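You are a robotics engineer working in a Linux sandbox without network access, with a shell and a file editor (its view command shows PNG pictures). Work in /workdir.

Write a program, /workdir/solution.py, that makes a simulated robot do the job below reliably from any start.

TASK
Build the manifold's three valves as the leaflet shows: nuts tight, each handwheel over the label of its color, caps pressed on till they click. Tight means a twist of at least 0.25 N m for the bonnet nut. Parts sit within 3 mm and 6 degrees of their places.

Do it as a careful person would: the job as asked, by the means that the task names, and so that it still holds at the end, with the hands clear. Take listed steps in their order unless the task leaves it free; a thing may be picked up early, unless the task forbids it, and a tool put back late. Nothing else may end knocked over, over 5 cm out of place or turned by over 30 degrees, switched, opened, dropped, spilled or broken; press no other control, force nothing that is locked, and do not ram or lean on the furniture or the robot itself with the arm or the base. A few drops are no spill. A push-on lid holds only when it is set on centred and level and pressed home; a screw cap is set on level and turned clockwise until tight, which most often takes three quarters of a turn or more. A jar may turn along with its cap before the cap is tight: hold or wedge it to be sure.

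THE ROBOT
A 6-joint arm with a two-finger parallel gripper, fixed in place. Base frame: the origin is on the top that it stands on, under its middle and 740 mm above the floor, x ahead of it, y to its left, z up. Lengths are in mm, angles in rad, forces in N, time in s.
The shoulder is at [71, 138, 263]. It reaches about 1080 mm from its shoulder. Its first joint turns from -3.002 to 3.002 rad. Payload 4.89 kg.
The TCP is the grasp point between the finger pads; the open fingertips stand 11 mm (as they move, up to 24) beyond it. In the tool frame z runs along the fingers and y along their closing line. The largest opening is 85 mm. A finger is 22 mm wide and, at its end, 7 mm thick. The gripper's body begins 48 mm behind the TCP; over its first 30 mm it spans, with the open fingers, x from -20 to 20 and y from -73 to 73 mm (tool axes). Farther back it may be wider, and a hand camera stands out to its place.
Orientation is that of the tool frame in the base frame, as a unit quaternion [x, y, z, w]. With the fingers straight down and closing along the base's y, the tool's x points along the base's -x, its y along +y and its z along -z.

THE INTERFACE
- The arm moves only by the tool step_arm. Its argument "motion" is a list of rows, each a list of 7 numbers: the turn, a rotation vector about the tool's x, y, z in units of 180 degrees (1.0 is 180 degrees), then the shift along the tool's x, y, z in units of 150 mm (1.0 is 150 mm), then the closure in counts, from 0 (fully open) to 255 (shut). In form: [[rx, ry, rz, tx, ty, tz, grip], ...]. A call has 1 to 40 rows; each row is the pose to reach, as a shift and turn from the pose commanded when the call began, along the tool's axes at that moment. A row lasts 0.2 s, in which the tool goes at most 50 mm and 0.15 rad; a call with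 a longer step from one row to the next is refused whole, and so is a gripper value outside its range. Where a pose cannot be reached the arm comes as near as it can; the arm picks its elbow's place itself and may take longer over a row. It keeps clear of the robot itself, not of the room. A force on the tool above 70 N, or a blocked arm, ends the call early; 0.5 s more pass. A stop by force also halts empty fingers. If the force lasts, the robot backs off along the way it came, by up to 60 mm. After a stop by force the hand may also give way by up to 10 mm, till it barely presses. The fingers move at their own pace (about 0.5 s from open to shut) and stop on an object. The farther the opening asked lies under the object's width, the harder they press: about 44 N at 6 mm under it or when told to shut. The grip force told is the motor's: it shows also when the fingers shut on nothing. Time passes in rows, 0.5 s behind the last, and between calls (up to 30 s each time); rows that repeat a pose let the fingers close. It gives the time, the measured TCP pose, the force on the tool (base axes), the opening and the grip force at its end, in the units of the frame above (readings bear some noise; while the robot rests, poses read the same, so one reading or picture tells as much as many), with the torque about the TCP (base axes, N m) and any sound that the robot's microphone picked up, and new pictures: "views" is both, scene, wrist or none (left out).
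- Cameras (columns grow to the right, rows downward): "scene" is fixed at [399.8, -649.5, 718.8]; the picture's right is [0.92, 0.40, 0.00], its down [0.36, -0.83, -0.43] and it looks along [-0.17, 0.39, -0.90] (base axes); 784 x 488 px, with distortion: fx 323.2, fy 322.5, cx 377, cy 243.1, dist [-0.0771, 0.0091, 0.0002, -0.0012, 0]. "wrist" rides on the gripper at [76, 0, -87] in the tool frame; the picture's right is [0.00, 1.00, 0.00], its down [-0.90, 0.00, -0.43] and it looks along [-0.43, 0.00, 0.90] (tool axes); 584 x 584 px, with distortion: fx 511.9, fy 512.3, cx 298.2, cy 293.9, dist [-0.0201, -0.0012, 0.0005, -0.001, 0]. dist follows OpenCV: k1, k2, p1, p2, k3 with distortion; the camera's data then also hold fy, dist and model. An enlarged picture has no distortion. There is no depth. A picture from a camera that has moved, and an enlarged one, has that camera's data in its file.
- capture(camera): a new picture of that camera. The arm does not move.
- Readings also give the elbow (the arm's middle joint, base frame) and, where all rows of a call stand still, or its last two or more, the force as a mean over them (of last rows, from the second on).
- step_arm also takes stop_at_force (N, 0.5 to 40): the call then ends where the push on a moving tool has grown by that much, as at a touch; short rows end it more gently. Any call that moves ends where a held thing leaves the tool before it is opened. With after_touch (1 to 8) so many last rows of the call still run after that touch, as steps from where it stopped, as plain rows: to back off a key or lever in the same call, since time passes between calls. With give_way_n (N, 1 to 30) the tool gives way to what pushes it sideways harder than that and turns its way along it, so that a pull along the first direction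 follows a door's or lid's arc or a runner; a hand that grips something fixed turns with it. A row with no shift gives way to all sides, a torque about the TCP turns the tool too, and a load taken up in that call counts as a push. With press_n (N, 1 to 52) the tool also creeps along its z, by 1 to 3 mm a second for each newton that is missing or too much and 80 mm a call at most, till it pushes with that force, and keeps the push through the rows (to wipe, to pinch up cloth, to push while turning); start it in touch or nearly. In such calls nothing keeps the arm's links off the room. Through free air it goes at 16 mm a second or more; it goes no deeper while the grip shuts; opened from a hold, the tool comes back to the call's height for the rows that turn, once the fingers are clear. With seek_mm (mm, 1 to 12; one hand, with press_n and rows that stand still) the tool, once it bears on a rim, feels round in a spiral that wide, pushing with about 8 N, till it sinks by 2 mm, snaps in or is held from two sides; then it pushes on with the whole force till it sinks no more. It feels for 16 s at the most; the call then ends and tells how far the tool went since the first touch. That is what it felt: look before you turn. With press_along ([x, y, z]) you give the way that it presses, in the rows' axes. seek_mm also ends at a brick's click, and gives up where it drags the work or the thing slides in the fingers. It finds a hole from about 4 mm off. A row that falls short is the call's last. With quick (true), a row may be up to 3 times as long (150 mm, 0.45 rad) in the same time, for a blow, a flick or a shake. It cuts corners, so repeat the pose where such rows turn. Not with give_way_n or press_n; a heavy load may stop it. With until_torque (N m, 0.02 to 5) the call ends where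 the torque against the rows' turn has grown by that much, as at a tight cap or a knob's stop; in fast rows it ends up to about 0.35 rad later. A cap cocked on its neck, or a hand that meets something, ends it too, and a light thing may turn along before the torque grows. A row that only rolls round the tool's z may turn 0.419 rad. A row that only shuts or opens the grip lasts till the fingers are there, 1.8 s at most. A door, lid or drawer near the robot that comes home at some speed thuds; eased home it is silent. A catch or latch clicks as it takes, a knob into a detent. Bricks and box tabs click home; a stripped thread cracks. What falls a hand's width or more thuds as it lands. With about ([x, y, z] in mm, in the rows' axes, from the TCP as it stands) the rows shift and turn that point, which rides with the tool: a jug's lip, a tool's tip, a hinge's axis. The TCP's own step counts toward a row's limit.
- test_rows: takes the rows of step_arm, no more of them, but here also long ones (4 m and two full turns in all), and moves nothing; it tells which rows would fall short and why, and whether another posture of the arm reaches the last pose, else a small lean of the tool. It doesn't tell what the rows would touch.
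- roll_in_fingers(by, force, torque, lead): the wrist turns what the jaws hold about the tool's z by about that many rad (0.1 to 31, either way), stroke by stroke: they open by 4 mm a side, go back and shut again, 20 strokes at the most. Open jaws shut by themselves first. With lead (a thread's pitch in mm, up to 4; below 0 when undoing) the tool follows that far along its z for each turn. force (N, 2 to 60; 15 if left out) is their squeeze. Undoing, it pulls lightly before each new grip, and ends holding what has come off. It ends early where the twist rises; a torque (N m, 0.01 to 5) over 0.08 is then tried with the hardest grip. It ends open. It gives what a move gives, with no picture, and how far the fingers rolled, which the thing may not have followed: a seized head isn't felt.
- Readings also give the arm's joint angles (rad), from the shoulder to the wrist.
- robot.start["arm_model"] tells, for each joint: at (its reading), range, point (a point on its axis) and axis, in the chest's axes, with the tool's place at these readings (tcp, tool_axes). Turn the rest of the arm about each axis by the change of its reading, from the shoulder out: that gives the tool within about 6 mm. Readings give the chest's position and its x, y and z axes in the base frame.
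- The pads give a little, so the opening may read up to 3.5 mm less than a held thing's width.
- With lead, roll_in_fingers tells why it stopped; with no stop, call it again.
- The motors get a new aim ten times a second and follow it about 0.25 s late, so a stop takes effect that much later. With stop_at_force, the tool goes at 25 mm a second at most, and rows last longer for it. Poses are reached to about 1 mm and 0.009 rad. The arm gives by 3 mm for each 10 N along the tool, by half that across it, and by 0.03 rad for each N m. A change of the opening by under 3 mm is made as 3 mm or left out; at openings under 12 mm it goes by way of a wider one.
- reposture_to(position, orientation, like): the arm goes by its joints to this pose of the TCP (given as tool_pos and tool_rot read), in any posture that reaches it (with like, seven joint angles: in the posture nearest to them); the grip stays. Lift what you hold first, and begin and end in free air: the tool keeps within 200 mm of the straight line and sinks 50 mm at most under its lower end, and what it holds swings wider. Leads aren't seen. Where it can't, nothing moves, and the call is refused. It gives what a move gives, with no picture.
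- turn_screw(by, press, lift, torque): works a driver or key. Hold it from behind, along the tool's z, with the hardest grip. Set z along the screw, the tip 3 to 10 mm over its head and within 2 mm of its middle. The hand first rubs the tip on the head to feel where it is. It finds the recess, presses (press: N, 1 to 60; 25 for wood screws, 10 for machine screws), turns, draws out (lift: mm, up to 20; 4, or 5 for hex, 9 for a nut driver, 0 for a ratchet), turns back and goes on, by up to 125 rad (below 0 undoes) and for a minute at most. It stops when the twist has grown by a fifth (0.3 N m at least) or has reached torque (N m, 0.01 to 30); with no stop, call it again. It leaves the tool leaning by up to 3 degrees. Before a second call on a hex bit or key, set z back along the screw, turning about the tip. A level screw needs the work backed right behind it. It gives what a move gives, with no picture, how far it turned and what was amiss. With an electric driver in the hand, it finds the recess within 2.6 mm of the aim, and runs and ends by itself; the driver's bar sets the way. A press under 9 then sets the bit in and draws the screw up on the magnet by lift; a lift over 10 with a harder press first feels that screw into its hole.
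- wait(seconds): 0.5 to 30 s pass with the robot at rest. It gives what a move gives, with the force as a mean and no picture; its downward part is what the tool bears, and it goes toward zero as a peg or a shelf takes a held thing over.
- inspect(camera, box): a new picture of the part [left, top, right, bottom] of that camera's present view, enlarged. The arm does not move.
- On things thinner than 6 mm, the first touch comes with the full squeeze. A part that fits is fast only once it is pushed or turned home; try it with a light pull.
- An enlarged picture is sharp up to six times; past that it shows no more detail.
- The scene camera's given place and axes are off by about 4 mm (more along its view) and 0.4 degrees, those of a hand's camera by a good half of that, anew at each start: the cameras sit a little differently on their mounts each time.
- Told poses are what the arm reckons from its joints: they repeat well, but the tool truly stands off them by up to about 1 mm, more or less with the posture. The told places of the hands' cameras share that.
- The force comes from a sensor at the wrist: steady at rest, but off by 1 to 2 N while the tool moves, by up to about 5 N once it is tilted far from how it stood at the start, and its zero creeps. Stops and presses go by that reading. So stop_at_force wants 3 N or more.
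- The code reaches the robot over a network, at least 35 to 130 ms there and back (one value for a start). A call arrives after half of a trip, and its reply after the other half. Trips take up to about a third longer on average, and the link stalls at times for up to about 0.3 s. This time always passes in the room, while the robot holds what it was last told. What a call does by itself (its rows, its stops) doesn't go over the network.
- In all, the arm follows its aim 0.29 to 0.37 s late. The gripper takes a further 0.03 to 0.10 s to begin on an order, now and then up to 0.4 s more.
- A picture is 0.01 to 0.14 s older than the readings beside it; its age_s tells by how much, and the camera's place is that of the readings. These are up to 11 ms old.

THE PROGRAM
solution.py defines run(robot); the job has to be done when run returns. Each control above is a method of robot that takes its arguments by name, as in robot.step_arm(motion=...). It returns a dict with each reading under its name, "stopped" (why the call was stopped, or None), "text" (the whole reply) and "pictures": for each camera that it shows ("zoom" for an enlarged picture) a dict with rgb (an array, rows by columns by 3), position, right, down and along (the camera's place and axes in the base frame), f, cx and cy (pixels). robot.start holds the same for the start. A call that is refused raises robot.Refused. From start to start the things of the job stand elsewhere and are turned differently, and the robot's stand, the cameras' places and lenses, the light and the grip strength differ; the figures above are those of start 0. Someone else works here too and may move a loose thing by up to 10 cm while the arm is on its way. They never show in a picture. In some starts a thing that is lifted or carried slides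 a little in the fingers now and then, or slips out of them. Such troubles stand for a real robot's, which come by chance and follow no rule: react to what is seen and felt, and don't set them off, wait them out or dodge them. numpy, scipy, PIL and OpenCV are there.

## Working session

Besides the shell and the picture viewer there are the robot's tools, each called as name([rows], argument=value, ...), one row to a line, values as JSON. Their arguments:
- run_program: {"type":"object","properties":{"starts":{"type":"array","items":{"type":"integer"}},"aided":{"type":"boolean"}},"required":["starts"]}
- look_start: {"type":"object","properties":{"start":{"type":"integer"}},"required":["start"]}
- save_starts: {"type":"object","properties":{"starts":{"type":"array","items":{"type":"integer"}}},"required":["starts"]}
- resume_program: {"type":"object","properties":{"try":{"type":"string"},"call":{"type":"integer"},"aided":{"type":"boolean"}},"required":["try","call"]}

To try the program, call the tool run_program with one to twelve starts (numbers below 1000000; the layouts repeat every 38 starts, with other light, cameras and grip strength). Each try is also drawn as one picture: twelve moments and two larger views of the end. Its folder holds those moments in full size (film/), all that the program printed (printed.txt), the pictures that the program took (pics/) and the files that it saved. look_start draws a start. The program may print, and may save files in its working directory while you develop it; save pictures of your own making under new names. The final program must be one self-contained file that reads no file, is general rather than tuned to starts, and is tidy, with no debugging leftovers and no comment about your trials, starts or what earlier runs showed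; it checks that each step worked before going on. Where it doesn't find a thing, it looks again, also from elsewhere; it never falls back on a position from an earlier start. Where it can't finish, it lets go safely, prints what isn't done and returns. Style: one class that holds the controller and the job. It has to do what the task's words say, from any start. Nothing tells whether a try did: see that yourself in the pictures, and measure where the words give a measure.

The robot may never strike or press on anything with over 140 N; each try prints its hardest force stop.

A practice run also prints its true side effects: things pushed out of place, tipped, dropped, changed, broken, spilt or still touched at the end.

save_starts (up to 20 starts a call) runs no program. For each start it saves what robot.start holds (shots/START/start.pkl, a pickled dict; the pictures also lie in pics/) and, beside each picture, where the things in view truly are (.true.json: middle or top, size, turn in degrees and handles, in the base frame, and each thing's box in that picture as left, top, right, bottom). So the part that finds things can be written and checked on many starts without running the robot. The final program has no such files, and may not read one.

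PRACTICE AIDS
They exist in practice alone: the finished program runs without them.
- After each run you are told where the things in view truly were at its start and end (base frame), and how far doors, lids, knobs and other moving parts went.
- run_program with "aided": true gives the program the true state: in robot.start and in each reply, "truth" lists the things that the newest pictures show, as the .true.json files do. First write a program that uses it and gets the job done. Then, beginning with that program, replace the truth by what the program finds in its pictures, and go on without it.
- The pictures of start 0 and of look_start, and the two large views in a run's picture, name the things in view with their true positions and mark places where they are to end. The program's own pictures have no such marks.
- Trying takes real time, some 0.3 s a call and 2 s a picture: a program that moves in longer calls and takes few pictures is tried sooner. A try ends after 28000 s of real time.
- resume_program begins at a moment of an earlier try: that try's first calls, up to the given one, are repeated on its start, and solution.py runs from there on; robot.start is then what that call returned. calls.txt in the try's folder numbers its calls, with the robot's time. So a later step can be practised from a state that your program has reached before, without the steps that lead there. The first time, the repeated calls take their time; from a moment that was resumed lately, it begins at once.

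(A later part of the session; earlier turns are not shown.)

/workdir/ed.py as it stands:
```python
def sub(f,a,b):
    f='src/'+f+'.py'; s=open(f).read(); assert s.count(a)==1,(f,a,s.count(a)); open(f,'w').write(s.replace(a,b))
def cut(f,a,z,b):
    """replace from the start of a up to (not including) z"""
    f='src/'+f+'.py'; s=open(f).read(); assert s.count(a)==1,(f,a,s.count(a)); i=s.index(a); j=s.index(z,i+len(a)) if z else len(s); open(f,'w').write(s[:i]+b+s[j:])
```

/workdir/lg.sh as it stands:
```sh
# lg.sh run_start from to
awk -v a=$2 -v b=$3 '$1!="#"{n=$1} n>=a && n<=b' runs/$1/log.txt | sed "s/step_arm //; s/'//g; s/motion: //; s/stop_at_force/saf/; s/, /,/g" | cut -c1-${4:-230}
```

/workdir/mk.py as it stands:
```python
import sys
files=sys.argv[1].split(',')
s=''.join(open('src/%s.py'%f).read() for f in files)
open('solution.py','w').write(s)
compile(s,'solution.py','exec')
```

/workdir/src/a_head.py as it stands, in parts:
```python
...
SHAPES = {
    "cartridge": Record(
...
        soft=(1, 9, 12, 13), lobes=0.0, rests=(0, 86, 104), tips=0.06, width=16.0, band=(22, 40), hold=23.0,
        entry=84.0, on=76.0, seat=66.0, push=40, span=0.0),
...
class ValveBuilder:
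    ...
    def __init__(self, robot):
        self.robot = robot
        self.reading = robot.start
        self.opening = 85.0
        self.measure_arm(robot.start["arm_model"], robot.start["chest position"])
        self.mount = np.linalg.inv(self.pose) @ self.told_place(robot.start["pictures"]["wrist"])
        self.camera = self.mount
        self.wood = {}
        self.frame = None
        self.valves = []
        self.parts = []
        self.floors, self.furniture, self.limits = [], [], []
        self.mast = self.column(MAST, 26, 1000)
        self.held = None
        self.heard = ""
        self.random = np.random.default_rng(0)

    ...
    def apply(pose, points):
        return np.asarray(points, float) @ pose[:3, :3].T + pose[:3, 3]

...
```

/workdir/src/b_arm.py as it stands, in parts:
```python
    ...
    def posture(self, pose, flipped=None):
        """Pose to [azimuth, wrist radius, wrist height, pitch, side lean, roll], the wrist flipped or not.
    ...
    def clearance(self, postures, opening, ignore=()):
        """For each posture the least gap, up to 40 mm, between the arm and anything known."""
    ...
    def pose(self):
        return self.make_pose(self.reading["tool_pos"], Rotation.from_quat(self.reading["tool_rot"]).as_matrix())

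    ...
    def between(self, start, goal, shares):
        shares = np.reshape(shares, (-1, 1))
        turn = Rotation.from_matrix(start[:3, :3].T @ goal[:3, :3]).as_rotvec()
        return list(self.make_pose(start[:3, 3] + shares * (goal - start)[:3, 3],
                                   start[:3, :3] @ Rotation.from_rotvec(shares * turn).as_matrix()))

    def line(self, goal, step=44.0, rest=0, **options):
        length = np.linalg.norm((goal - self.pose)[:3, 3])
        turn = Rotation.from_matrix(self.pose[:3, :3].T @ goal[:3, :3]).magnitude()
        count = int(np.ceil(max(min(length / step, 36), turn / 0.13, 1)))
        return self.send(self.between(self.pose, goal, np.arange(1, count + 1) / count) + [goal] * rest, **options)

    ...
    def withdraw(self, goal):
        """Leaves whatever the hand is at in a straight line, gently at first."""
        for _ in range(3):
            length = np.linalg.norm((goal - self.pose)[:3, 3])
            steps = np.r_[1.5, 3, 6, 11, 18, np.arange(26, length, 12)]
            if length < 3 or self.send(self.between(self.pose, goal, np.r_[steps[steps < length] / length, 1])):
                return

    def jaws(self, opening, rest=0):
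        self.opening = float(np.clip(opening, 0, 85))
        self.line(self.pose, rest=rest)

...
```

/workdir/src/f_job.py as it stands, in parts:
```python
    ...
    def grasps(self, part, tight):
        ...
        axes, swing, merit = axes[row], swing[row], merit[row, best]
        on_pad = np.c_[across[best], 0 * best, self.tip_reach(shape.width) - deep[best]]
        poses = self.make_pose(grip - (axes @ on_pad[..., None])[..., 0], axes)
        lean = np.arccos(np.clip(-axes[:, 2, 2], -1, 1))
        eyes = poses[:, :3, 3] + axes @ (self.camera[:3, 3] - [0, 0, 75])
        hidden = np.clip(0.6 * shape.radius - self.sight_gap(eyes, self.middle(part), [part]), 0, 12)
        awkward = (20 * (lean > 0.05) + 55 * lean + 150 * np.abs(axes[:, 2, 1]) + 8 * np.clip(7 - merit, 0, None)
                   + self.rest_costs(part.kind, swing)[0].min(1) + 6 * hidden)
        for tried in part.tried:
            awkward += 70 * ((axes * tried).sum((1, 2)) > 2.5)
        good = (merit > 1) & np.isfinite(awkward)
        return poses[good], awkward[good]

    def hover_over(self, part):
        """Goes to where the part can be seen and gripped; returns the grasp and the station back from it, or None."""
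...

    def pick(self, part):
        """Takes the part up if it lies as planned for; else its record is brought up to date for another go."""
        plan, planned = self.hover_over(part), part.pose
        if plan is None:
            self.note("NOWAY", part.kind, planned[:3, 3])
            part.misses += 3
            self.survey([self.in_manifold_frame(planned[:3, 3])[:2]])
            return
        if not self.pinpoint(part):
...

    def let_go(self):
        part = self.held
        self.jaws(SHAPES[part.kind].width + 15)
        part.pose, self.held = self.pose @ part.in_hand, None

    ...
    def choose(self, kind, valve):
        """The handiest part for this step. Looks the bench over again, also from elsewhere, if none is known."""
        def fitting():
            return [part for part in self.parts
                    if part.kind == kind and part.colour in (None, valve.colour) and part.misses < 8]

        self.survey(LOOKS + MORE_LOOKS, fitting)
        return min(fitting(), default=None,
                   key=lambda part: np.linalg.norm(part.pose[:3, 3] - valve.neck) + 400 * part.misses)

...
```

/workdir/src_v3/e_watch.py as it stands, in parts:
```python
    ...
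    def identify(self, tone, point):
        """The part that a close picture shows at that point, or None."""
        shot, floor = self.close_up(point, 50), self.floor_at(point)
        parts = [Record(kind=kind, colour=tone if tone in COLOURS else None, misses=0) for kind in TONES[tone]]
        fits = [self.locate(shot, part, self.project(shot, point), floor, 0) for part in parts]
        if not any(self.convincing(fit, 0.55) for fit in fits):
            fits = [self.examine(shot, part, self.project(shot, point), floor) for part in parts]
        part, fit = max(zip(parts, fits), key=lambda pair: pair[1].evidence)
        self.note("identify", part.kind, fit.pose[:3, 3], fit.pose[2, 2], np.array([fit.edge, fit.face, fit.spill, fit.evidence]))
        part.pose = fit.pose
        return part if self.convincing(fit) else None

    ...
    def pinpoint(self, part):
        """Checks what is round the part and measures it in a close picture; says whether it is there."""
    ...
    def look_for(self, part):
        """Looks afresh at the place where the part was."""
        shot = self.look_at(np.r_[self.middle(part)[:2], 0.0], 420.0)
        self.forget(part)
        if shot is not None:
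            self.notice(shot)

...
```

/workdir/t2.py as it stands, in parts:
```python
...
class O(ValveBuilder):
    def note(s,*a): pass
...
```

```bash
cd /workdir && python3 - <<'E'
from ed import *
sub('a_head','''        self.held = None
''','''        self.held = None
        self.misses = []  # (where, with which tool axes) a part could not be taken
''')
sub('e_watch',', misses=0)',')')
sub('f_job','for tried in part.tried:','for tried in self.misses_at(part):')
cut('f_job','    def pick(self','    def let_go','''    def misses_at(self, part):
        return [axes for point, axes in self.misses if np.linalg.norm(point - self.middle(part)) < 12]

    def pick(self, part):
        """Takes the part up if it lies as planned for; else its record is brought up to date for another go."""
        plan, planned, middle = self.hover_over(part), part.pose, self.middle(part)
        if plan is None:
            self.note("NOWAY", part.kind, planned[:3, 3])
            self.misses += [(middle, np.zeros((3, 3)))] * 2
            self.look_for(part)
            return
        if not self.pinpoint(part):
            self.note("MOVED", part.kind, planned[:3, 3])
            self.misses.append((middle, plan[0][:3, :3]))
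            self.look_for(part)
            return
        grasp, station = part.pose @ np.linalg.inv(planned) @ np.array(plan)
        way = self.between(grasp, station, (0, 0.3, 0.6, 0.85))
        if (np.linalg.norm((grasp - plan[0])[:3, 3]) > 8 or planned[:3, 2] @ part.pose[:3, 2] < 0.98
                or self.clearance(self.posture(np.array(way)), self.opening, [part]).min() < -1):
            self.note("REPLAN", part.kind, planned[:3, 3], part.pose[:3, 3], part.pose[2, 2])
            self.misses.append((middle, np.zeros((3, 3))))
            return
        self.line(way[-1], rest=1)
        if self.line(grasp, step=5, stop_at_force=6):
            opening = self.opening
            self.jaws(0, rest=1)
            if abs(self.reading["width"] - SHAPES[part.kind].width) < 6:
                self.held = part
                part.in_hand = np.linalg.inv(self.pose) @ part.pose
                part.in_hand[1, 3] -= self.apply(part.in_hand, [0, 0, np.mean(SHAPES[part.kind].band)])[1]
            else:
                self.note("MISGRIP", self.reading["width"])
                self.jaws(opening)
        else:
            self.note("BLOCKED")
        if self.held is None:
            self.misses.append((middle, grasp[:3, :3]))
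        self.withdraw(station)

''')
sub('f_job','and part.misses < 8]','and len(self.misses_at(part)) < 8]')
sub('f_job','400 * part.misses)','400 * len(self.misses_at(part)))')
E
grep -n "misses" src/*.py | grep -v f_job; for r in 12 17; do N=$(awk '/^[0-9]/{n=$1} /^# BLOCKED/{print n; exit}' runs/028_start$r/log.txt); sh lg.sh 028_start$r $((N-5)) $((N+5)) 170 | grep -v test_rows; echo; done
```

```text
src/a_head.py:97:        self.misses = []  # (where, with which tool axes) a part could not be taken
src/dev_aided.py:10:                out.append(Record(kind=k,colour=n.split()[0] if k=='wheel' else None,pose=s.make_pose([*t['centre'][:2],0.0]),tilt=t['tilt'],misses=0,centre=np.array(t['centre'])))
179 {9} 354.1 [262.1,-685.7,176.1] [-0.4,0.2,0.2] [-0.02,-0.07,0.0] 22.3 0.1 
# pick nut [403.0,-830.48,0.0] 1.0
# station 0.0 [-1.33,788.48,79.25,0.0,0.0,-0.28] 0.0 [0.0,0.0,75.0]
181 {8,views: wrist} 357.3 [402.3,-831.1,100.1] [0.4,0.5,0.7] [-0.08,0.05,0.02] 54.4 0.2 
182 inspect {camera: wrist,box: [202,174,389,361]}  3.12 times; it has an f,cx and cy of its own
# examine nut [402.92,-831.23,0.0] 1.0 [0.63,0.93,0.0,0.9,0.58] [403.57,-831.66,4.17] 0.96
183 {2} 359.2 [402.9,-831.5,89.1] [0.0,0.5,0.8] [-0.07,-0.01,0.03] 54.4 0.0 
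184 {13,saf: 6} 362.5 [403.1,-831.8,35.6] [-0.1,-0.5,1.3] [-0.06,-0.03,0.04] 54.4 0.3 stopped in row 13: the force on the tool changed by as much as was asked; the comman
# BLOCKED
185 {10} 365.3 [402.9,-830.6,100.5] [-0.9,0.4,-0.1] [-0.05,-0.14,0.01] 54.4 0.0 
# pick nut [520.22,-834.25,0.0] 1.0
# station 0.0 [-1.22,750.51,34.71,0.31,0.03,-0.08] 18.0 [-9.79,21.0,71.33]
187 {4,views: wrist} 367.6 [510.4,-813.2,98.1] [-1.8,0.7,-0.9] [-0.15,-0.29,0.06] 54.4 0.1 
188 inspect {camera: wrist,box: [200,158,389,347]}  3.08 times; it has an f,cx and cy of its own
# examine nut [519.99,-835.03,0.0] 1.0 [0.63,1.0,0.0,0.96,0.96] [519.99,-835.07,-0.07] 1.0
189 {2} 369.6 [512.4,-817.9,87.6] [-1.6,0.6,-0.7] [-0.1,-0.27,0.06] 54.4 0.0 

447 {18} 1106.7 [90.3,-546.1,190.2] [1.5,0.4,-0.1] [-0.05,0.22,0.04] 32.6 0.0 
448 {5,views: wrist} 1108.4 [87.3,-548.2,101.2] [0.0,0.5,0.2] [-0.1,0.01,0.03] 32.6 0.1 
449 inspect {camera: wrist,box: [236,208,365,337]}  4.52 times; it has an f,cx and cy of its own
# examine cap [86.94,-546.92,0.0] 1.0 [0.8,0.88,0.0,0.87,0.92] [86.44,-547.45,1.79] 1.0
450 {2} 1110.4 [87.3,-547.1,89.5] [0.3,0.3,0.7] [-0.05,0.06,0.03] 32.6 0.0 
451 {13,saf: 6} 1113.6 [86.7,-546.8,36.7] [0.0,0.5,-0.5] [-0.09,0.01,0.03] 32.6 0.0 stopped in row 13: the force on the tool changed by as much as was asked; the commande
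# BLOCKED
452 {10} 1116.3 [87.4,-546.7,101.4] [-0.5,0.4,-1.0] [-0.06,-0.07,0.0] 32.6 0.1 
# pick cap [158.92,-706.45,0.0] 1.0
# station 0.0 [-1.62,600.6,80.19,0.0,0.0,0.82] 0.0 [0.0,0.0,75.0]
454 {18} 1121.7 [124.1,-642.1,101.5] [0.2,0.2,-0.2] [-0.06,0.06,0.04] 32.6 0.2 
455 {12,views: wrist} 1124.7 [158.6,-707.1,101.1] [0.3,0.4,-0.4] [-0.08,0.06,0.03] 32.6 0.2 
456 inspect {camera: wrist,box: [235,204,364,333]}  4.52 times; it has an f,cx and cy of its own
# examine cap [158.36,-705.89,0.0] 1.0 [0.83,0.96,0.0,0.94,0.96] [158.79,-705.53,1.44] 1.0
```

```bash
cd /workdir && sh m.sh && wc -l solution.py src/* && cat m.sh
```

```text
  1641 solution.py
   131 src/a_head.py
   356 src/b_arm.py
   179 src/c_cam.py
   120 src/d_fit.py
    23 src/dev.py
    36 src/dev_aided.py
   208 src/e_parts.py
   115 src/e_room.py
   110 src/e_watch.py
   392 src/f_job.py
     7 src/r_aided.py
     5 src/r_collect.py
    30 src/r_flip.py
    24 src/r_probe.py
     7 src/r_un.py
    16 src/r_x.py
  3400 total
python3 mk.py a_head,b_arm,c_cam,d_fit,e_room,e_parts,e_watch,f_job,dev,${1:-r_un}
```

```bash
cd /workdir && cat src/a_head.py src/b_arm.py
```

```text
"""Builds the manifold's three valves in the leaflet's order.

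Lengths are in mm, angles in rad, forces in N. A pose is a 4 x 4 matrix in the base frame.
"""
from itertools import islice, permutations, product
from types import SimpleNamespace as Record

import cv2
import numpy as np
from scipy.ndimage import minimum_filter1d
from scipy.optimize import least_squares
from scipy.spatial.transform import Rotation

UP = np.array([0.0, 0.0, 1.0])
COLOURS = ("red", "green", "blue")

# The manifold, in its own frame: origin on the bench under the middle neck, x along the pipe.
PITCH = 95.0
NECK_TOP = 84.0
NECK_RINGS = (11.25, 13.6)
LABEL_Y, LABEL_Z = -44.0, 14.0

# The parts, in the leaflet's order. Heights on a part count from its foot.
#   profile, soft   its section as (radius, height) corners, and which of them show no sharp rim
#   lobes           how far its six lobes stand out
#   rests           the tilts, in degrees, at which it lies still
#   tips            let go at up to this tilt, it settles upright
#   width, band     what the pads close on, and between which heights
#   hold            the fingertips stay over this height on it
#   entry, on, seat height of its foot where it first meets the valve, where it stays by itself, and at home
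#   push            the most that it is pushed with while in the fingers
#   span            the opening for touching its top
SHAPES = {
    "cartridge": Record(
        profile=[(0, 0), (9, 0), (10.2, 1.7), (10.1, 4.1), (10, 6), (9.8, 18.4), (12.9, 18.4), (12.9, 22), (8, 22.1),
                 (8, 39.1), (7, 40.1), (4.4, 39.9), (4.5, 56), (3, 56), (3, 63.1), (2, 64.1), (0, 64)],
        soft=(1, 9, 12, 13), lobes=0.0, rests=(0, 86, 104), tips=0.06, width=16.0, band=(22, 40), hold=23.0,
        entry=84.0, on=76.0, seat=66.0, push=40, span=0.0),
    "nut": Record(
        profile=[(15.3, 0.3), (18.8, 0), (19.2, 0.5), (19.2, 15.5), (18.5, 16), (8.65, 16), (8.45, 12.3), (15.3, 12)],
        soft=(2, 3, 7), lobes=0.0, rests=(0, 90, 180), tips=0.5, width=39.0, band=(0, 16), hold=2.5,
        entry=130.0, on=85.0, seat=76.0, push=10, span=22.0),
    "cover": Record(
        profile=[(21.3, 0), (23.8, -0.2), (23.9, 18.8), (22.6, 20.3), (8.65, 21.85), (8.6, 18), (21.3, 18)],
        soft=(2, 6), lobes=0.0, rests=(0, 90, 180), tips=0.5, width=48.0, band=(0, 19), hold=2.5,
        entry=130.0, on=79.0, seat=74.0, push=10, span=22.0),
    "wheel": Record(
        profile=[(5.5, 0), (22.3, 0.4), (25.2, 3.1), (25.2, 12.35), (20.3, 15.8), (4.7, 15.5), (4.7, 1.7)],
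        soft=(), lobes=2.0, rests=(0, 90, 180), tips=0.5, width=52.5, band=(0, 16), hold=2.5,
        entry=130.0, on=116.0, seat=106.0, push=14, span=22.0),
    "cap": Record(
        profile=[(4.05, 0), (9.05, 0.2), (9, 13.1), (6.5, 15.6), (0, 16), (0, 8), (3.2, 8), (3.2, 0.8)],
        soft=(3,), lobes=0.0, rests=(0, 90, 180), tips=0.25, width=18.0, band=(0, 13), hold=3.5,
        entry=130.0, on=126.0, seat=122.0, push=14, span=0.0),
}
for _shape in SHAPES.values():
    _shape.profile = np.array(_shape.profile, float)
    _shape.radius, _shape.height = _shape.profile.max(0) + (_shape.lobes, 0)
NUT_TORQUE = 0.45
GIVE = 0.42  # how far the arm's aim lies past the tool for each newton that it presses with
TONES = {"brass": ("nut", "cartridge"), "grey": ("cover", "cap"), **{colour: ("wheel",) for colour in COLOURS}}

# A leaflet is a folded card: half its width and depth, and its ridge as (back from its middle, height).
CARD, RIDGE = (211.0, 96.0), (52.0, 267.0)
HOLDER, HOLDER_HOLES = (23.0, 86.0, 9.0), (-56.0, 0.0, 56.0)
PLAN = np.arange(-900.0, 901.0, 3.0)  # the cells of a plan of the bench
LOOKS = ((260, -150), (320, 190), (0, 130), (-320, 170), (-300, -130), (-20, -140))  # round the manifold
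LEANS = np.radians(np.arange(-48, 67, 6))  # the hand's lean over the bench; below 0 the camera is underneath

# Ways back from a grasp: (along the fingers, upward, turn about the vertical, turn about the closing line).
WAYS_BACK = [(75, 0, 0, 0), (40, 40, 0, 0), (0, 65, 0, 0), (40, 0, 0, 0), (20, 22, 0, 0), (0, 35, 0, 0)]
MORE_LOOKS = ((-130, 20), (130, 20), (-460, 10), (-470, 270), (400, 50), (-160, -290), (120, -290), (-430, -290))

# How far the fingertips stand beyond the TCP, by opening.
TIP_REACH = ([0, 16, 32, 42, 52, 65, 85], [24.0, 23.9, 23.1, 22.0, 20.4, 17.4, 10.6])
METRIC = np.array([500.0, 1.0, 1.0, 260.0, 260.0, 100.0])  # mm moved per unit of each number of a posture
MAST = np.array([-81.0, -178.0])


class ValveBuilder:
    """The controller and the job."""

    def __init__(self, robot):
        self.robot = robot
        self.reading = robot.start
        self.opening = 85.0
        self.measure_arm(robot.start["arm_model"], robot.start["chest position"])
        self.mount = np.linalg.inv(self.pose) @ self.told_place(robot.start["pictures"]["wrist"])
        self.camera = self.mount
        self.wood = {}
        self.frame = None
        self.valves = []
        self.parts = []
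        self.floors, self.furniture, self.limits = [], [], []
        self.mast = self.column(MAST, 26, 1000)
        self.held = None
        self.misses = []  # (where, with which tool axes) a part could not be taken
        self.heard = ""
        self.random = np.random.default_rng(0)

    # ------------------------------------------------------------------ geometry

    @staticmethod
    def make_pose(position, axes=np.eye(3)):
        pose = np.zeros(np.broadcast_shapes(np.shape(position)[:-1], np.shape(axes)[:-2]) + (4, 4))
        pose[..., :3, :3], pose[..., :3, 3], pose[..., 3, 3] = axes, position, 1.0
        return pose

    @staticmethod
    def turn(axis, angle):
        return Rotation.from_euler(axis, angle).as_matrix()

    @staticmethod
    def apply(pose, points):
        return np.asarray(points, float) @ pose[:3, :3].T + pose[:3, 3]

    @staticmethod
    def shifted(pose, shift):
        pose = pose.copy()
        pose[..., :3, 3] += shift
        return pose

    def tool_axes(self, yaw, lean=0.0):
        """Fingers down with the camera toward yaw; a positive lean points them to the camera's side."""
        return self.turn("z", yaw) @ np.diag([1.0, -1.0, -1.0]) @ self.turn("y", lean)

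    def on_manifold(self, x, y, z=0.0):
        return self.apply(self.frame, np.stack(np.broadcast_arrays(x, y, z), -1))

    def in_manifold_frame(self, points):
        return self.apply(np.linalg.inv(self.frame), points)

    # ------------------------------------------------------------------ arm model

    def measure_arm(self, model, chest):
        base, _, _, elbow, wrist1, wrist2, wrist3 = np.array(model["point"]) + chest
        across, roll_axis = np.array(model["axis"][1]), np.array(model["axis"][6])
        wrist3 = wrist3 + roll_axis * ((wrist2 - wrist3) @ roll_axis)
        self.base = base
        self.upper_arm = np.linalg.norm(np.cross(elbow - base, across))
        self.forearm = np.linalg.norm(np.cross(wrist1 - elbow, across))
        self.side_offset = (wrist2 - base) @ across
        self.wrist_link = np.linalg.norm(wrist3 - wrist2)
        self.hand_length = np.linalg.norm(np.array(model["tcp"]) + chest - wrist3)
        self.longest = self.upper_arm + self.forearm - 8.0

    @staticmethod
    def arm_plane(azimuth):
        cos, sin, zero = np.cos(azimuth), np.sin(azimuth), np.zeros_like(azimuth)
        return np.stack([cos, sin, zero], -1), np.stack([-sin, cos, zero], -1)

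    def posture(self, pose, flipped=None):
        """Pose to [azimuth, wrist radius, wrist height, pitch, side lean, roll], the wrist flipped or not.

        Straight lines in these numbers stay within reach and within the joints' ranges.
        """
        flipped = self.flipped if flipped is None else flipped
        x, z = pose[..., :3, 0], pose[..., :3, 2]
        wrist = pose[..., :3, 3] - self.hand_length * z - self.base
        radius = np.maximum(np.hypot(wrist[..., 0], wrist[..., 1]), self.side_offset)
        azimuth = np.arctan2(wrist[..., 1], wrist[..., 0]) - np.arcsin(self.side_offset / radius)
        out, across = self.arm_plane(azimuth)
        pitch = np.arctan2((z * out).sum(-1), -z[..., 2]) - np.pi * flipped
        link = np.cos(pitch)[..., None] * out + np.sin(pitch)[..., None] * UP
        wrist = wrist - self.wrist_link * link
        roll = np.arctan2(-(np.cross(link, x) * z).sum(-1), -(link * x).sum(-1))
        lean = np.arcsin(np.clip((z * across).sum(-1), -1, 1))
        return np.stack([azimuth, (wrist * out).sum(-1), wrist[..., 2], pitch,
                         np.where(flipped, np.pi - lean, lean), roll], -1)

    def links(self, posture):
        """The tool's pose and the arm's joint points for postures."""
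        _, radius, height, pitch, lean, roll = np.moveaxis(posture[..., None], -2, 0)
        out, across = self.arm_plane(posture[..., 0])
        link = np.cos(pitch) * out + np.sin(pitch) * UP
        z = np.cos(lean) * (np.sin(pitch) * out - np.cos(pitch) * UP) + np.sin(lean) * across
        x = -np.cos(roll) * link - np.sin(roll) * np.cross(z, link)
        wrist1 = self.base + radius * out + height * UP
        wrist2 = wrist1 + self.side_offset * across
        tcp = wrist2 + self.wrist_link * link + self.hand_length * z
        span = np.maximum(np.hypot(radius, height), 1.0)
        rise = np.arctan2(height, radius) + np.arccos(np.clip(
            (self.upper_arm ** 2 + span ** 2 - self.forearm ** 2) / (2 * self.upper_arm * span), -1, 1))
        elbow = self.base + self.upper_arm * (np.cos(rise) * out + np.sin(rise) * UP)
        pose = self.make_pose(tcp, np.stack([x, np.cross(z, x), z], -1))
        droop = np.arctan2((elbow - wrist1)[..., 2], ((wrist1 - elbow) * out).sum(-1))
        return Record(pose=pose, elbow=elbow, wrist1=wrist1, wrist2=wrist2, link=link, across=across,
                      bend=np.pi / 2 + droop + pitch[..., 0])

    def in_reach(self, posture, arm):
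        azimuth, radius, height, _, lean, roll = np.moveaxis(posture, -1, 0)
        span = np.hypot(radius, height)
        return ((span < self.longest) & (span > 135) & (radius > 40) & (np.abs(azimuth) < 2.9)
                & (arm.bend > -1.08) & (arm.bend < 4.68) & (np.abs(roll) < 2.97)
                & (np.abs(np.pi / 2 - lean) < 2.85) & ((np.abs(np.pi / 2 - lean) > 0.3) | (height > 100)))

    @staticmethod
    def tip_reach(opening):
        return float(np.interp(opening, *TIP_REACH))

    def hand_spheres(self, opening, ignore=()):
        """The hand as spheres [x, y, z, radius] in the tool frame; the first twelve are the fingertips."""
        tip, half = self.tip_reach(opening), opening / 2
        sides = (-1, 1)
        spheres = [(x, s * (half + 3.5), tip - z, 4.5) for s in sides for x in (-7, 0, 7) for z in (4.5, 12)]
        spheres += [(x, s * (half + 8), tip - z, 8) for s in sides for x in (-4, 4) for z in (24, 36)]
        spheres += [(x, s * (half + 17), tip - 52, 15) for s in sides for x in (-6, 6)]
        spheres += [(0, s * (opening / 8 + 44), -66, 21) for s in sides]
        spheres += [(0, 0, -z, 42) for z in (92, 120, 150, 180, 210, 242, 270)]
        spheres += [(85, 0, -102, 28), (52, 0, -125, 16), (-36, 0, -108, 21)]
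        if self.held is not None and not any(self.held is other for other in ignore):
            shape = SHAPES[self.held.kind]
            rim = self.circle(shape.radius - 8, 4.0, 8)
            spheres += [(*point, 8) for point in self.apply(self.held.in_hand, rim)]
        return np.array(spheres, float)

    @staticmethod
    def circle(radius, height, count):
        angle = np.linspace(0, 2 * np.pi, count, endpoint=False)
        return np.stack([radius * np.cos(angle), radius * np.sin(angle), np.full(count, height)], -1)

    def block(self, centre, half, rounding=0.0, axes=np.eye(3)):
        """An obstacle: a box whose upright edges are grown by a rounding."""
        return Record(pose=self.make_pose(centre, axes), half=np.array(half, float), rounding=rounding)

    def column(self, foot, radius, height):
        return self.block([foot[0], foot[1], height / 2], [0, 0, height / 2], radius)

    def by_manifold(self, centre, half):
        return self.block(self.on_manifold(*centre), half, 0.0, self.frame[:3, :3])

    @staticmethod
    def distance(points, block):
        local = np.abs((points - block.pose[:3, 3]) @ block.pose[:3, :3]) - block.half
        flat = np.linalg.norm(np.maximum(local[..., :2], 0), axis=-1)
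        flat += np.minimum(local[..., :2].max(-1), 0) - block.rounding
        both = np.stack([flat, local[..., 2]], -1)
        return np.linalg.norm(np.maximum(both, 0), axis=-1) + np.minimum(both.max(-1), 0)

    def obstacles(self, ignore=()):
        return self.floors + self.limits + self.solids(ignore)

    def solids(self, ignore=()):
        """What stands up from the bench and may hide a part."""
        blocks = [self.block([10, -42, 88], [138, 170, 14]), self.column([0, 0], 100, 80),
                  self.column(self.base, 72, 335), self.mast, self.column(MAST, 40, 115)] + self.furniture
        if self.frame is not None:
            blocks += [self.by_manifold((5, 0, 32), (168, 22, 32)), self.by_manifold((0, 22, 28), (PITCH + 8, 22, 28))]
        for valve in self.valves:
            if not any(valve is other for other in ignore):
                blocks += [self.column(valve.neck, radius, top) for radius, top in valve.outline]
        for part in self.parts:
            if part is not self.held and not any(part is other for other in ignore):
                blocks += self.outline(part)
        return blocks

    def outline(self, part):
        shape = SHAPES[part.kind]
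        return [self.block(self.middle(part), [0, 0, shape.height / 2], shape.radius, part.pose[:3, :3])]

    def gap_to_mast(self, arm):
        """Seen from above: how far the arm's links stay from the mast on the robot's plate."""
        upper, fore = (arm.elbow - self.base) / self.upper_arm, (arm.wrist1 - arm.elbow) / self.forearm
        housing = arm.elbow + 40 * arm.across + 17.4 * upper - 14.5 * fore
        limbs = [(self.base + 138 * arm.across, arm.elbow + 138 * arm.across, 55),
                 (housing, housing + 120 * arm.across, 102), (arm.elbow + 61 * fore, arm.elbow + 81 * fore, 76),
                 (arm.elbow, arm.wrist1, 54), (arm.wrist1 - 53 * fore, arm.wrist1 - 30 * fore, 86),
                 (arm.wrist1, arm.wrist2, 80), (arm.wrist2, arm.wrist2 + 100 * arm.link, 72)]
        gaps = []
        for a, b, radius in limbs:
            limb, mast = (b - a)[..., :2], MAST - a[..., :2]
            part = np.clip((limb * mast).sum(-1) / ((limb * limb).sum(-1) + 1e-9), 0, 1)
            gaps.append(np.linalg.norm(mast - part[..., None] * limb, axis=-1) - radius)
        return np.min(gaps, 0)

    def clearance(self, postures, opening, ignore=()):
        """For each posture the least gap, up to 40 mm, between the arm and anything known."""
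        flat = postures.reshape(-1, 6)
        arm, hand = self.links(flat), self.hand_spheres(opening, ignore)
        hand_points = hand[:, :3] @ np.swapaxes(arm.pose[:, :3, :3], 1, 2) + arm.pose[:, None, :3, 3]
        arm_points = [arm.wrist1 + (arm.elbow - arm.wrist1) * part for part in (0.0, 0.15, 0.3, 0.5)]
        arm_points += [arm.wrist1 + offset * arm.across for offset in (-25, 45, 90)]
        arm_points += [arm.wrist2 + offset * arm.link for offset in (-30, 0, 30, 60)]
        points = np.concatenate([hand_points, np.stack(arm_points, 1)], 1)
        radii = np.r_[hand[:, 3], np.full(len(arm_points), 45.0)]
        lowest = points[..., 2] - radii
        gap = np.minimum(lowest[:, radii > 10].min(1), 40.0)
        gap = np.where(self.in_reach(flat, arm), np.minimum(gap, 2 * self.gap_to_mast(arm)), -1000.0)
        for part in (0.0, 0.12, 0.25, 0.4, 0.6):
            centre = self.base + (arm.elbow - self.base) * part + 140 * arm.across
            gaps = np.linalg.norm(points - centre[:, None], axis=-1) - radii - (68 if part == 0 else 52)
            gap = np.minimum(gap, gaps.min(1))
        for block in self.obstacles(ignore):
            extent = np.abs(block.pose[:3, :3]) @ (block.half + [block.rounding, block.rounding, 0]) + 40
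            live = np.flatnonzero(gap > -25)
            near = (np.abs(points[live] - block.pose[:3, 3]) < extent + radii[:, None]).all(-1)
            which, sphere = np.nonzero(near[:, :len(hand)] if block is self.mast else near)
            np.minimum.at(gap, live[which], self.distance(points[live[which], sphere], block) - radii[sphere])
        return gap.reshape(postures.shape[:-1])

    # ------------------------------------------------------------------ motion

    @property
    def pose(self):
        return self.make_pose(self.reading["tool_pos"], Rotation.from_quat(self.reading["tool_rot"]).as_matrix())

    @property
    def flipped(self):
        return self.reading["joint angles"][5] < 0

    def rows(self, poses):
        local = np.linalg.inv(self.pose) @ np.array(poses)
        turns = Rotation.from_matrix(local[:, :3, :3]).as_rotvec() / np.pi
        for before, turn in zip(turns, turns[1:]):
            if np.linalg.norm(turn - before) > 1.0:
                turn -= 2 * turn / np.linalg.norm(turn)
        closure = np.full((len(local), 1), np.clip(255 * (1 - self.opening / 85), 0, 255))
        return np.hstack([turns, local[:, :3, 3] / 150, closure]).tolist()

    def send(self, poses, **options):
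        """Moves through the poses; says whether the move ran to its end."""
        self.reading = self.robot.step_arm(motion=self.rows(poses), **options)
        self.heard += "".join(line for line in self.reading["text"].splitlines() if line.startswith("heard"))
        return not self.reading["stopped"] and "out of reach" not in self.reading["text"]

    def between(self, start, goal, shares):
        shares = np.reshape(shares, (-1, 1))
        turn = Rotation.from_matrix(start[:3, :3].T @ goal[:3, :3]).as_rotvec()
        return list(self.make_pose(start[:3, 3] + shares * (goal - start)[:3, 3],
                                   start[:3, :3] @ Rotation.from_rotvec(shares * turn).as_matrix()))

    def line(self, goal, step=44.0, rest=0, **options):
        length = np.linalg.norm((goal - self.pose)[:3, 3])
        turn = Rotation.from_matrix(self.pose[:3, :3].T @ goal[:3, :3]).magnitude()
        count = int(np.ceil(max(min(length / step, 36), turn / 0.13, 1)))
        return self.send(self.between(self.pose, goal, np.arange(1, count + 1) / count) + [goal] * rest, **options)

    def nudge(self, shift, **options):
        return self.line(self.shifted(self.pose, shift), **options)

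    def withdraw(self, goal):
        """Leaves whatever the hand is at in a straight line, gently at first."""
        for _ in range(3):
            length = np.linalg.norm((goal - self.pose)[:3, 3])
            steps = np.r_[1.5, 3, 6, 11, 18, np.arange(26, length, 12)]
            if length < 3 or self.send(self.between(self.pose, goal, np.r_[steps[steps < length] / length, 1])):
                return

    def jaws(self, opening, rest=0):
        self.opening = float(np.clip(opening, 0, 85))
        self.line(self.pose, rest=rest)

    def sample(self, corners, spacing):
        """Postures along straight legs, so close that no step is longer than that part of a row."""
        path = []
        for a, b in zip(corners, corners[1:]):
            poses = self.links(np.linspace(a, b, 21)).pose
            moves = np.linalg.inv(poses[:-1]) @ poses[1:]
            shift = max(np.linalg.norm(moves[:, :3, 3], axis=1).max(), np.abs((b - a) * METRIC).max() / 20) / 44
            turn = Rotation.from_matrix(moves[:, :3, :3]).magnitude().max() / 0.13
            count = int(np.ceil(20 * max(shift, turn) / spacing - 0.01))
            path += list(np.linspace(a, b, count + 1)[1:])
        return np.array(path or [corners[-1]])

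    def room_check(self, ends, margin):
        """A test of postures on a way between two ends: clear by the margin, and over the loose parts."""
        end_gaps, end_tcps = self.clearance(ends, self.opening), self.links(ends).pose[:, :3, 3]
        hand = self.hand_spheres(self.opening)
        tallest = max([self.top_of(part) for part in self.parts if part is not self.held] + [25.0])
        cruise = tallest + 10 + (hand[:, 2] + hand[:, 3]).max()

        def check(postures):
            away = np.linalg.norm((postures[..., None, :] - ends) * METRIC, axis=-1)
            need = np.minimum(margin, (np.clip(end_gaps, -20, None) - 2 + 0.05 * away).min(-1))
            tcp = self.links(postures).pose[..., None, :3, 3]
            aside = np.linalg.norm((tcp - end_tcps)[..., :2], axis=-1)
            floor = np.minimum(cruise, (end_tcps[:, 2] - 8 + 0.3 * aside).min(-1))
            return (self.clearance(postures, self.opening) > need) & (tcp[..., 0, 2] > floor)

        return check

    def raised(self, posture, height, pull_in):
        posture = posture.copy()
        posture[2] += max(0.0, height - self.links(posture).pose[2, 3])
        posture[1] = min(max(posture[1] - pull_in, min(posture[1], 330.0), 220.0 * (height > 0)),
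                         np.sqrt(max((self.longest - 1) ** 2 - posture[2] ** 2, 0.0)))
        return posture

    def routes(self, a, b):
        """Yields free ways between two postures: up, across and down if that will do, else by a search."""
        ends = np.array([a, b])
        check = self.room_check(ends, 25)
        for height, pull_in in product((0, 130, 190, 250, 330, 400), (0, 120)):
            corners = [a, self.raised(a, height, pull_in), self.raised(b, height, pull_in), b]
            if check(self.sample(corners, 0.3)).all():
                yield corners
        for margin in (16, 6):
            check = self.room_check(ends, margin)
            corners = self.search(ends, check)
            if corners:
                yield self.straightened(corners, check)

    def search(self, ends, check):
        """Grows a tree of free postures from each end until the two meet."""
        trees = [Record(nodes=end[None], parents=[None]) for end in ends]
        spread = np.array([0.5, 250, 250, 0.8, 0.8, 0.7])
        for turn in range(160):
            tree, other = trees[turn % 2], trees[1 - turn % 2]
            aims = self.random.integers(len(other.nodes), size=10)
            near = tree.nodes[self.random.integers(len(tree.nodes), size=25)]
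            targets = np.vstack([other.nodes[aims], near + self.random.normal(size=near.shape) * 90 / METRIC,
                                 self.random.uniform(ends.min(0) - spread, ends.max(0) + spread, (15, 6))])
            distances = np.linalg.norm((targets[:, None] - tree.nodes) * METRIC, axis=-1)
            origins, lengths = distances.argmin(1), distances.min(1) + 1e-6
            part = np.minimum(np.arange(1, 13) * 11 / lengths[:, None], 1.0)[..., None]
            tried = tree.nodes[origins, None] * (1 - part) + targets[:, None] * part
            steps = check(tried).cumprod(1).sum(1)
            for index, aim in enumerate(aims):
                if steps[index] and part[index, steps[index] - 1] == 1.0:
                    way = self.branch(tree, origins[index])[::-1] + self.branch(other, aim)
                    return way[::-1] if turn % 2 else way
            grown = np.flatnonzero(steps)
            tree.nodes = np.vstack([tree.nodes, tried[grown, steps[grown] - 1]])
            tree.parents += list(origins[grown])
        return None

    @staticmethod
    def branch(tree, index):
        way = []
        while index is not None:
            way.append(tree.nodes[index])
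            index = tree.parents[index]
        return way

    def straightened(self, corners, check):
        way, index = [corners[0]], 0
        while index < len(corners) - 1:
            index = next((ahead for ahead in range(len(corners) - 1, index + 1, -1)
                          if check(self.sample([corners[index], corners[ahead]], 0.2)).all()), index + 1)
            way.append(corners[index])
        return way

    @staticmethod
    def depth(kind, upright):
        """How far a part reaches below its foot when its axis has this upward component."""
        radius, height = SHAPES[kind].profile.T
        upright = np.asarray(upright)[..., None]
        return (radius * np.sqrt(np.clip(1 - upright ** 2, 0, 1)) - height * upright).max(-1)

    def top_of(self, part):
        return part.pose[2, 3] + self.depth(part.kind, -part.pose[2, 2])

    @staticmethod
    def middle(part):
        return part.pose[:3, 3] + part.pose[:3, 2] * SHAPES[part.kind].height / 2

    def would_reach(self, corners, then):
        for spacing in (1.0, 1.5, 2.0, 3.0, 4.5, 7.0):
            poses = list(self.links(self.sample(corners, spacing)).pose) + list(then)
            if len(poses) <= 40:
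                try:
                    return "would fall short" not in self.robot.test_rows(motion=self.rows(poses))
                except self.robot.Refused:
                    return False
        return False

    def follow(self, corners, **options):
        """Moves along the way, slowly and guarded where room is short; says whether it got to the end."""
        path = self.sample(corners, 0.2)
        gaps = minimum_filter1d(self.clearance(path, self.opening), 11)
        ticks = np.cumsum(np.ceil(4 / np.clip(gaps / 32, 0.2, 1)).astype(int))
        keep = np.diff(ticks // 20, prepend=0) > 0
        keep[-1] = True
        poses, gaps = list(self.links(path[keep]).pose), gaps[keep]
        for first in range(0, len(poses), 18):
            chunk, guard = poses[first:first + 18], {"stop_at_force": 14} if gaps[first:first + 18].min() < 10 else {}
            if first + 18 >= len(poses):
                return self.send(chunk + chunk[-1:], **guard, **options)
            if not self.send(chunk, **guard):
                return False

    def travel(self, goal, then=(), **options):
        """Goes to a posture from which the poses in `then` can be reached; says whether it did."""
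        for corners in islice(self.routes(self.posture(self.pose), goal), 3):
            if self.would_reach(corners, then):
                return self.follow(corners, **options)
        return False
```

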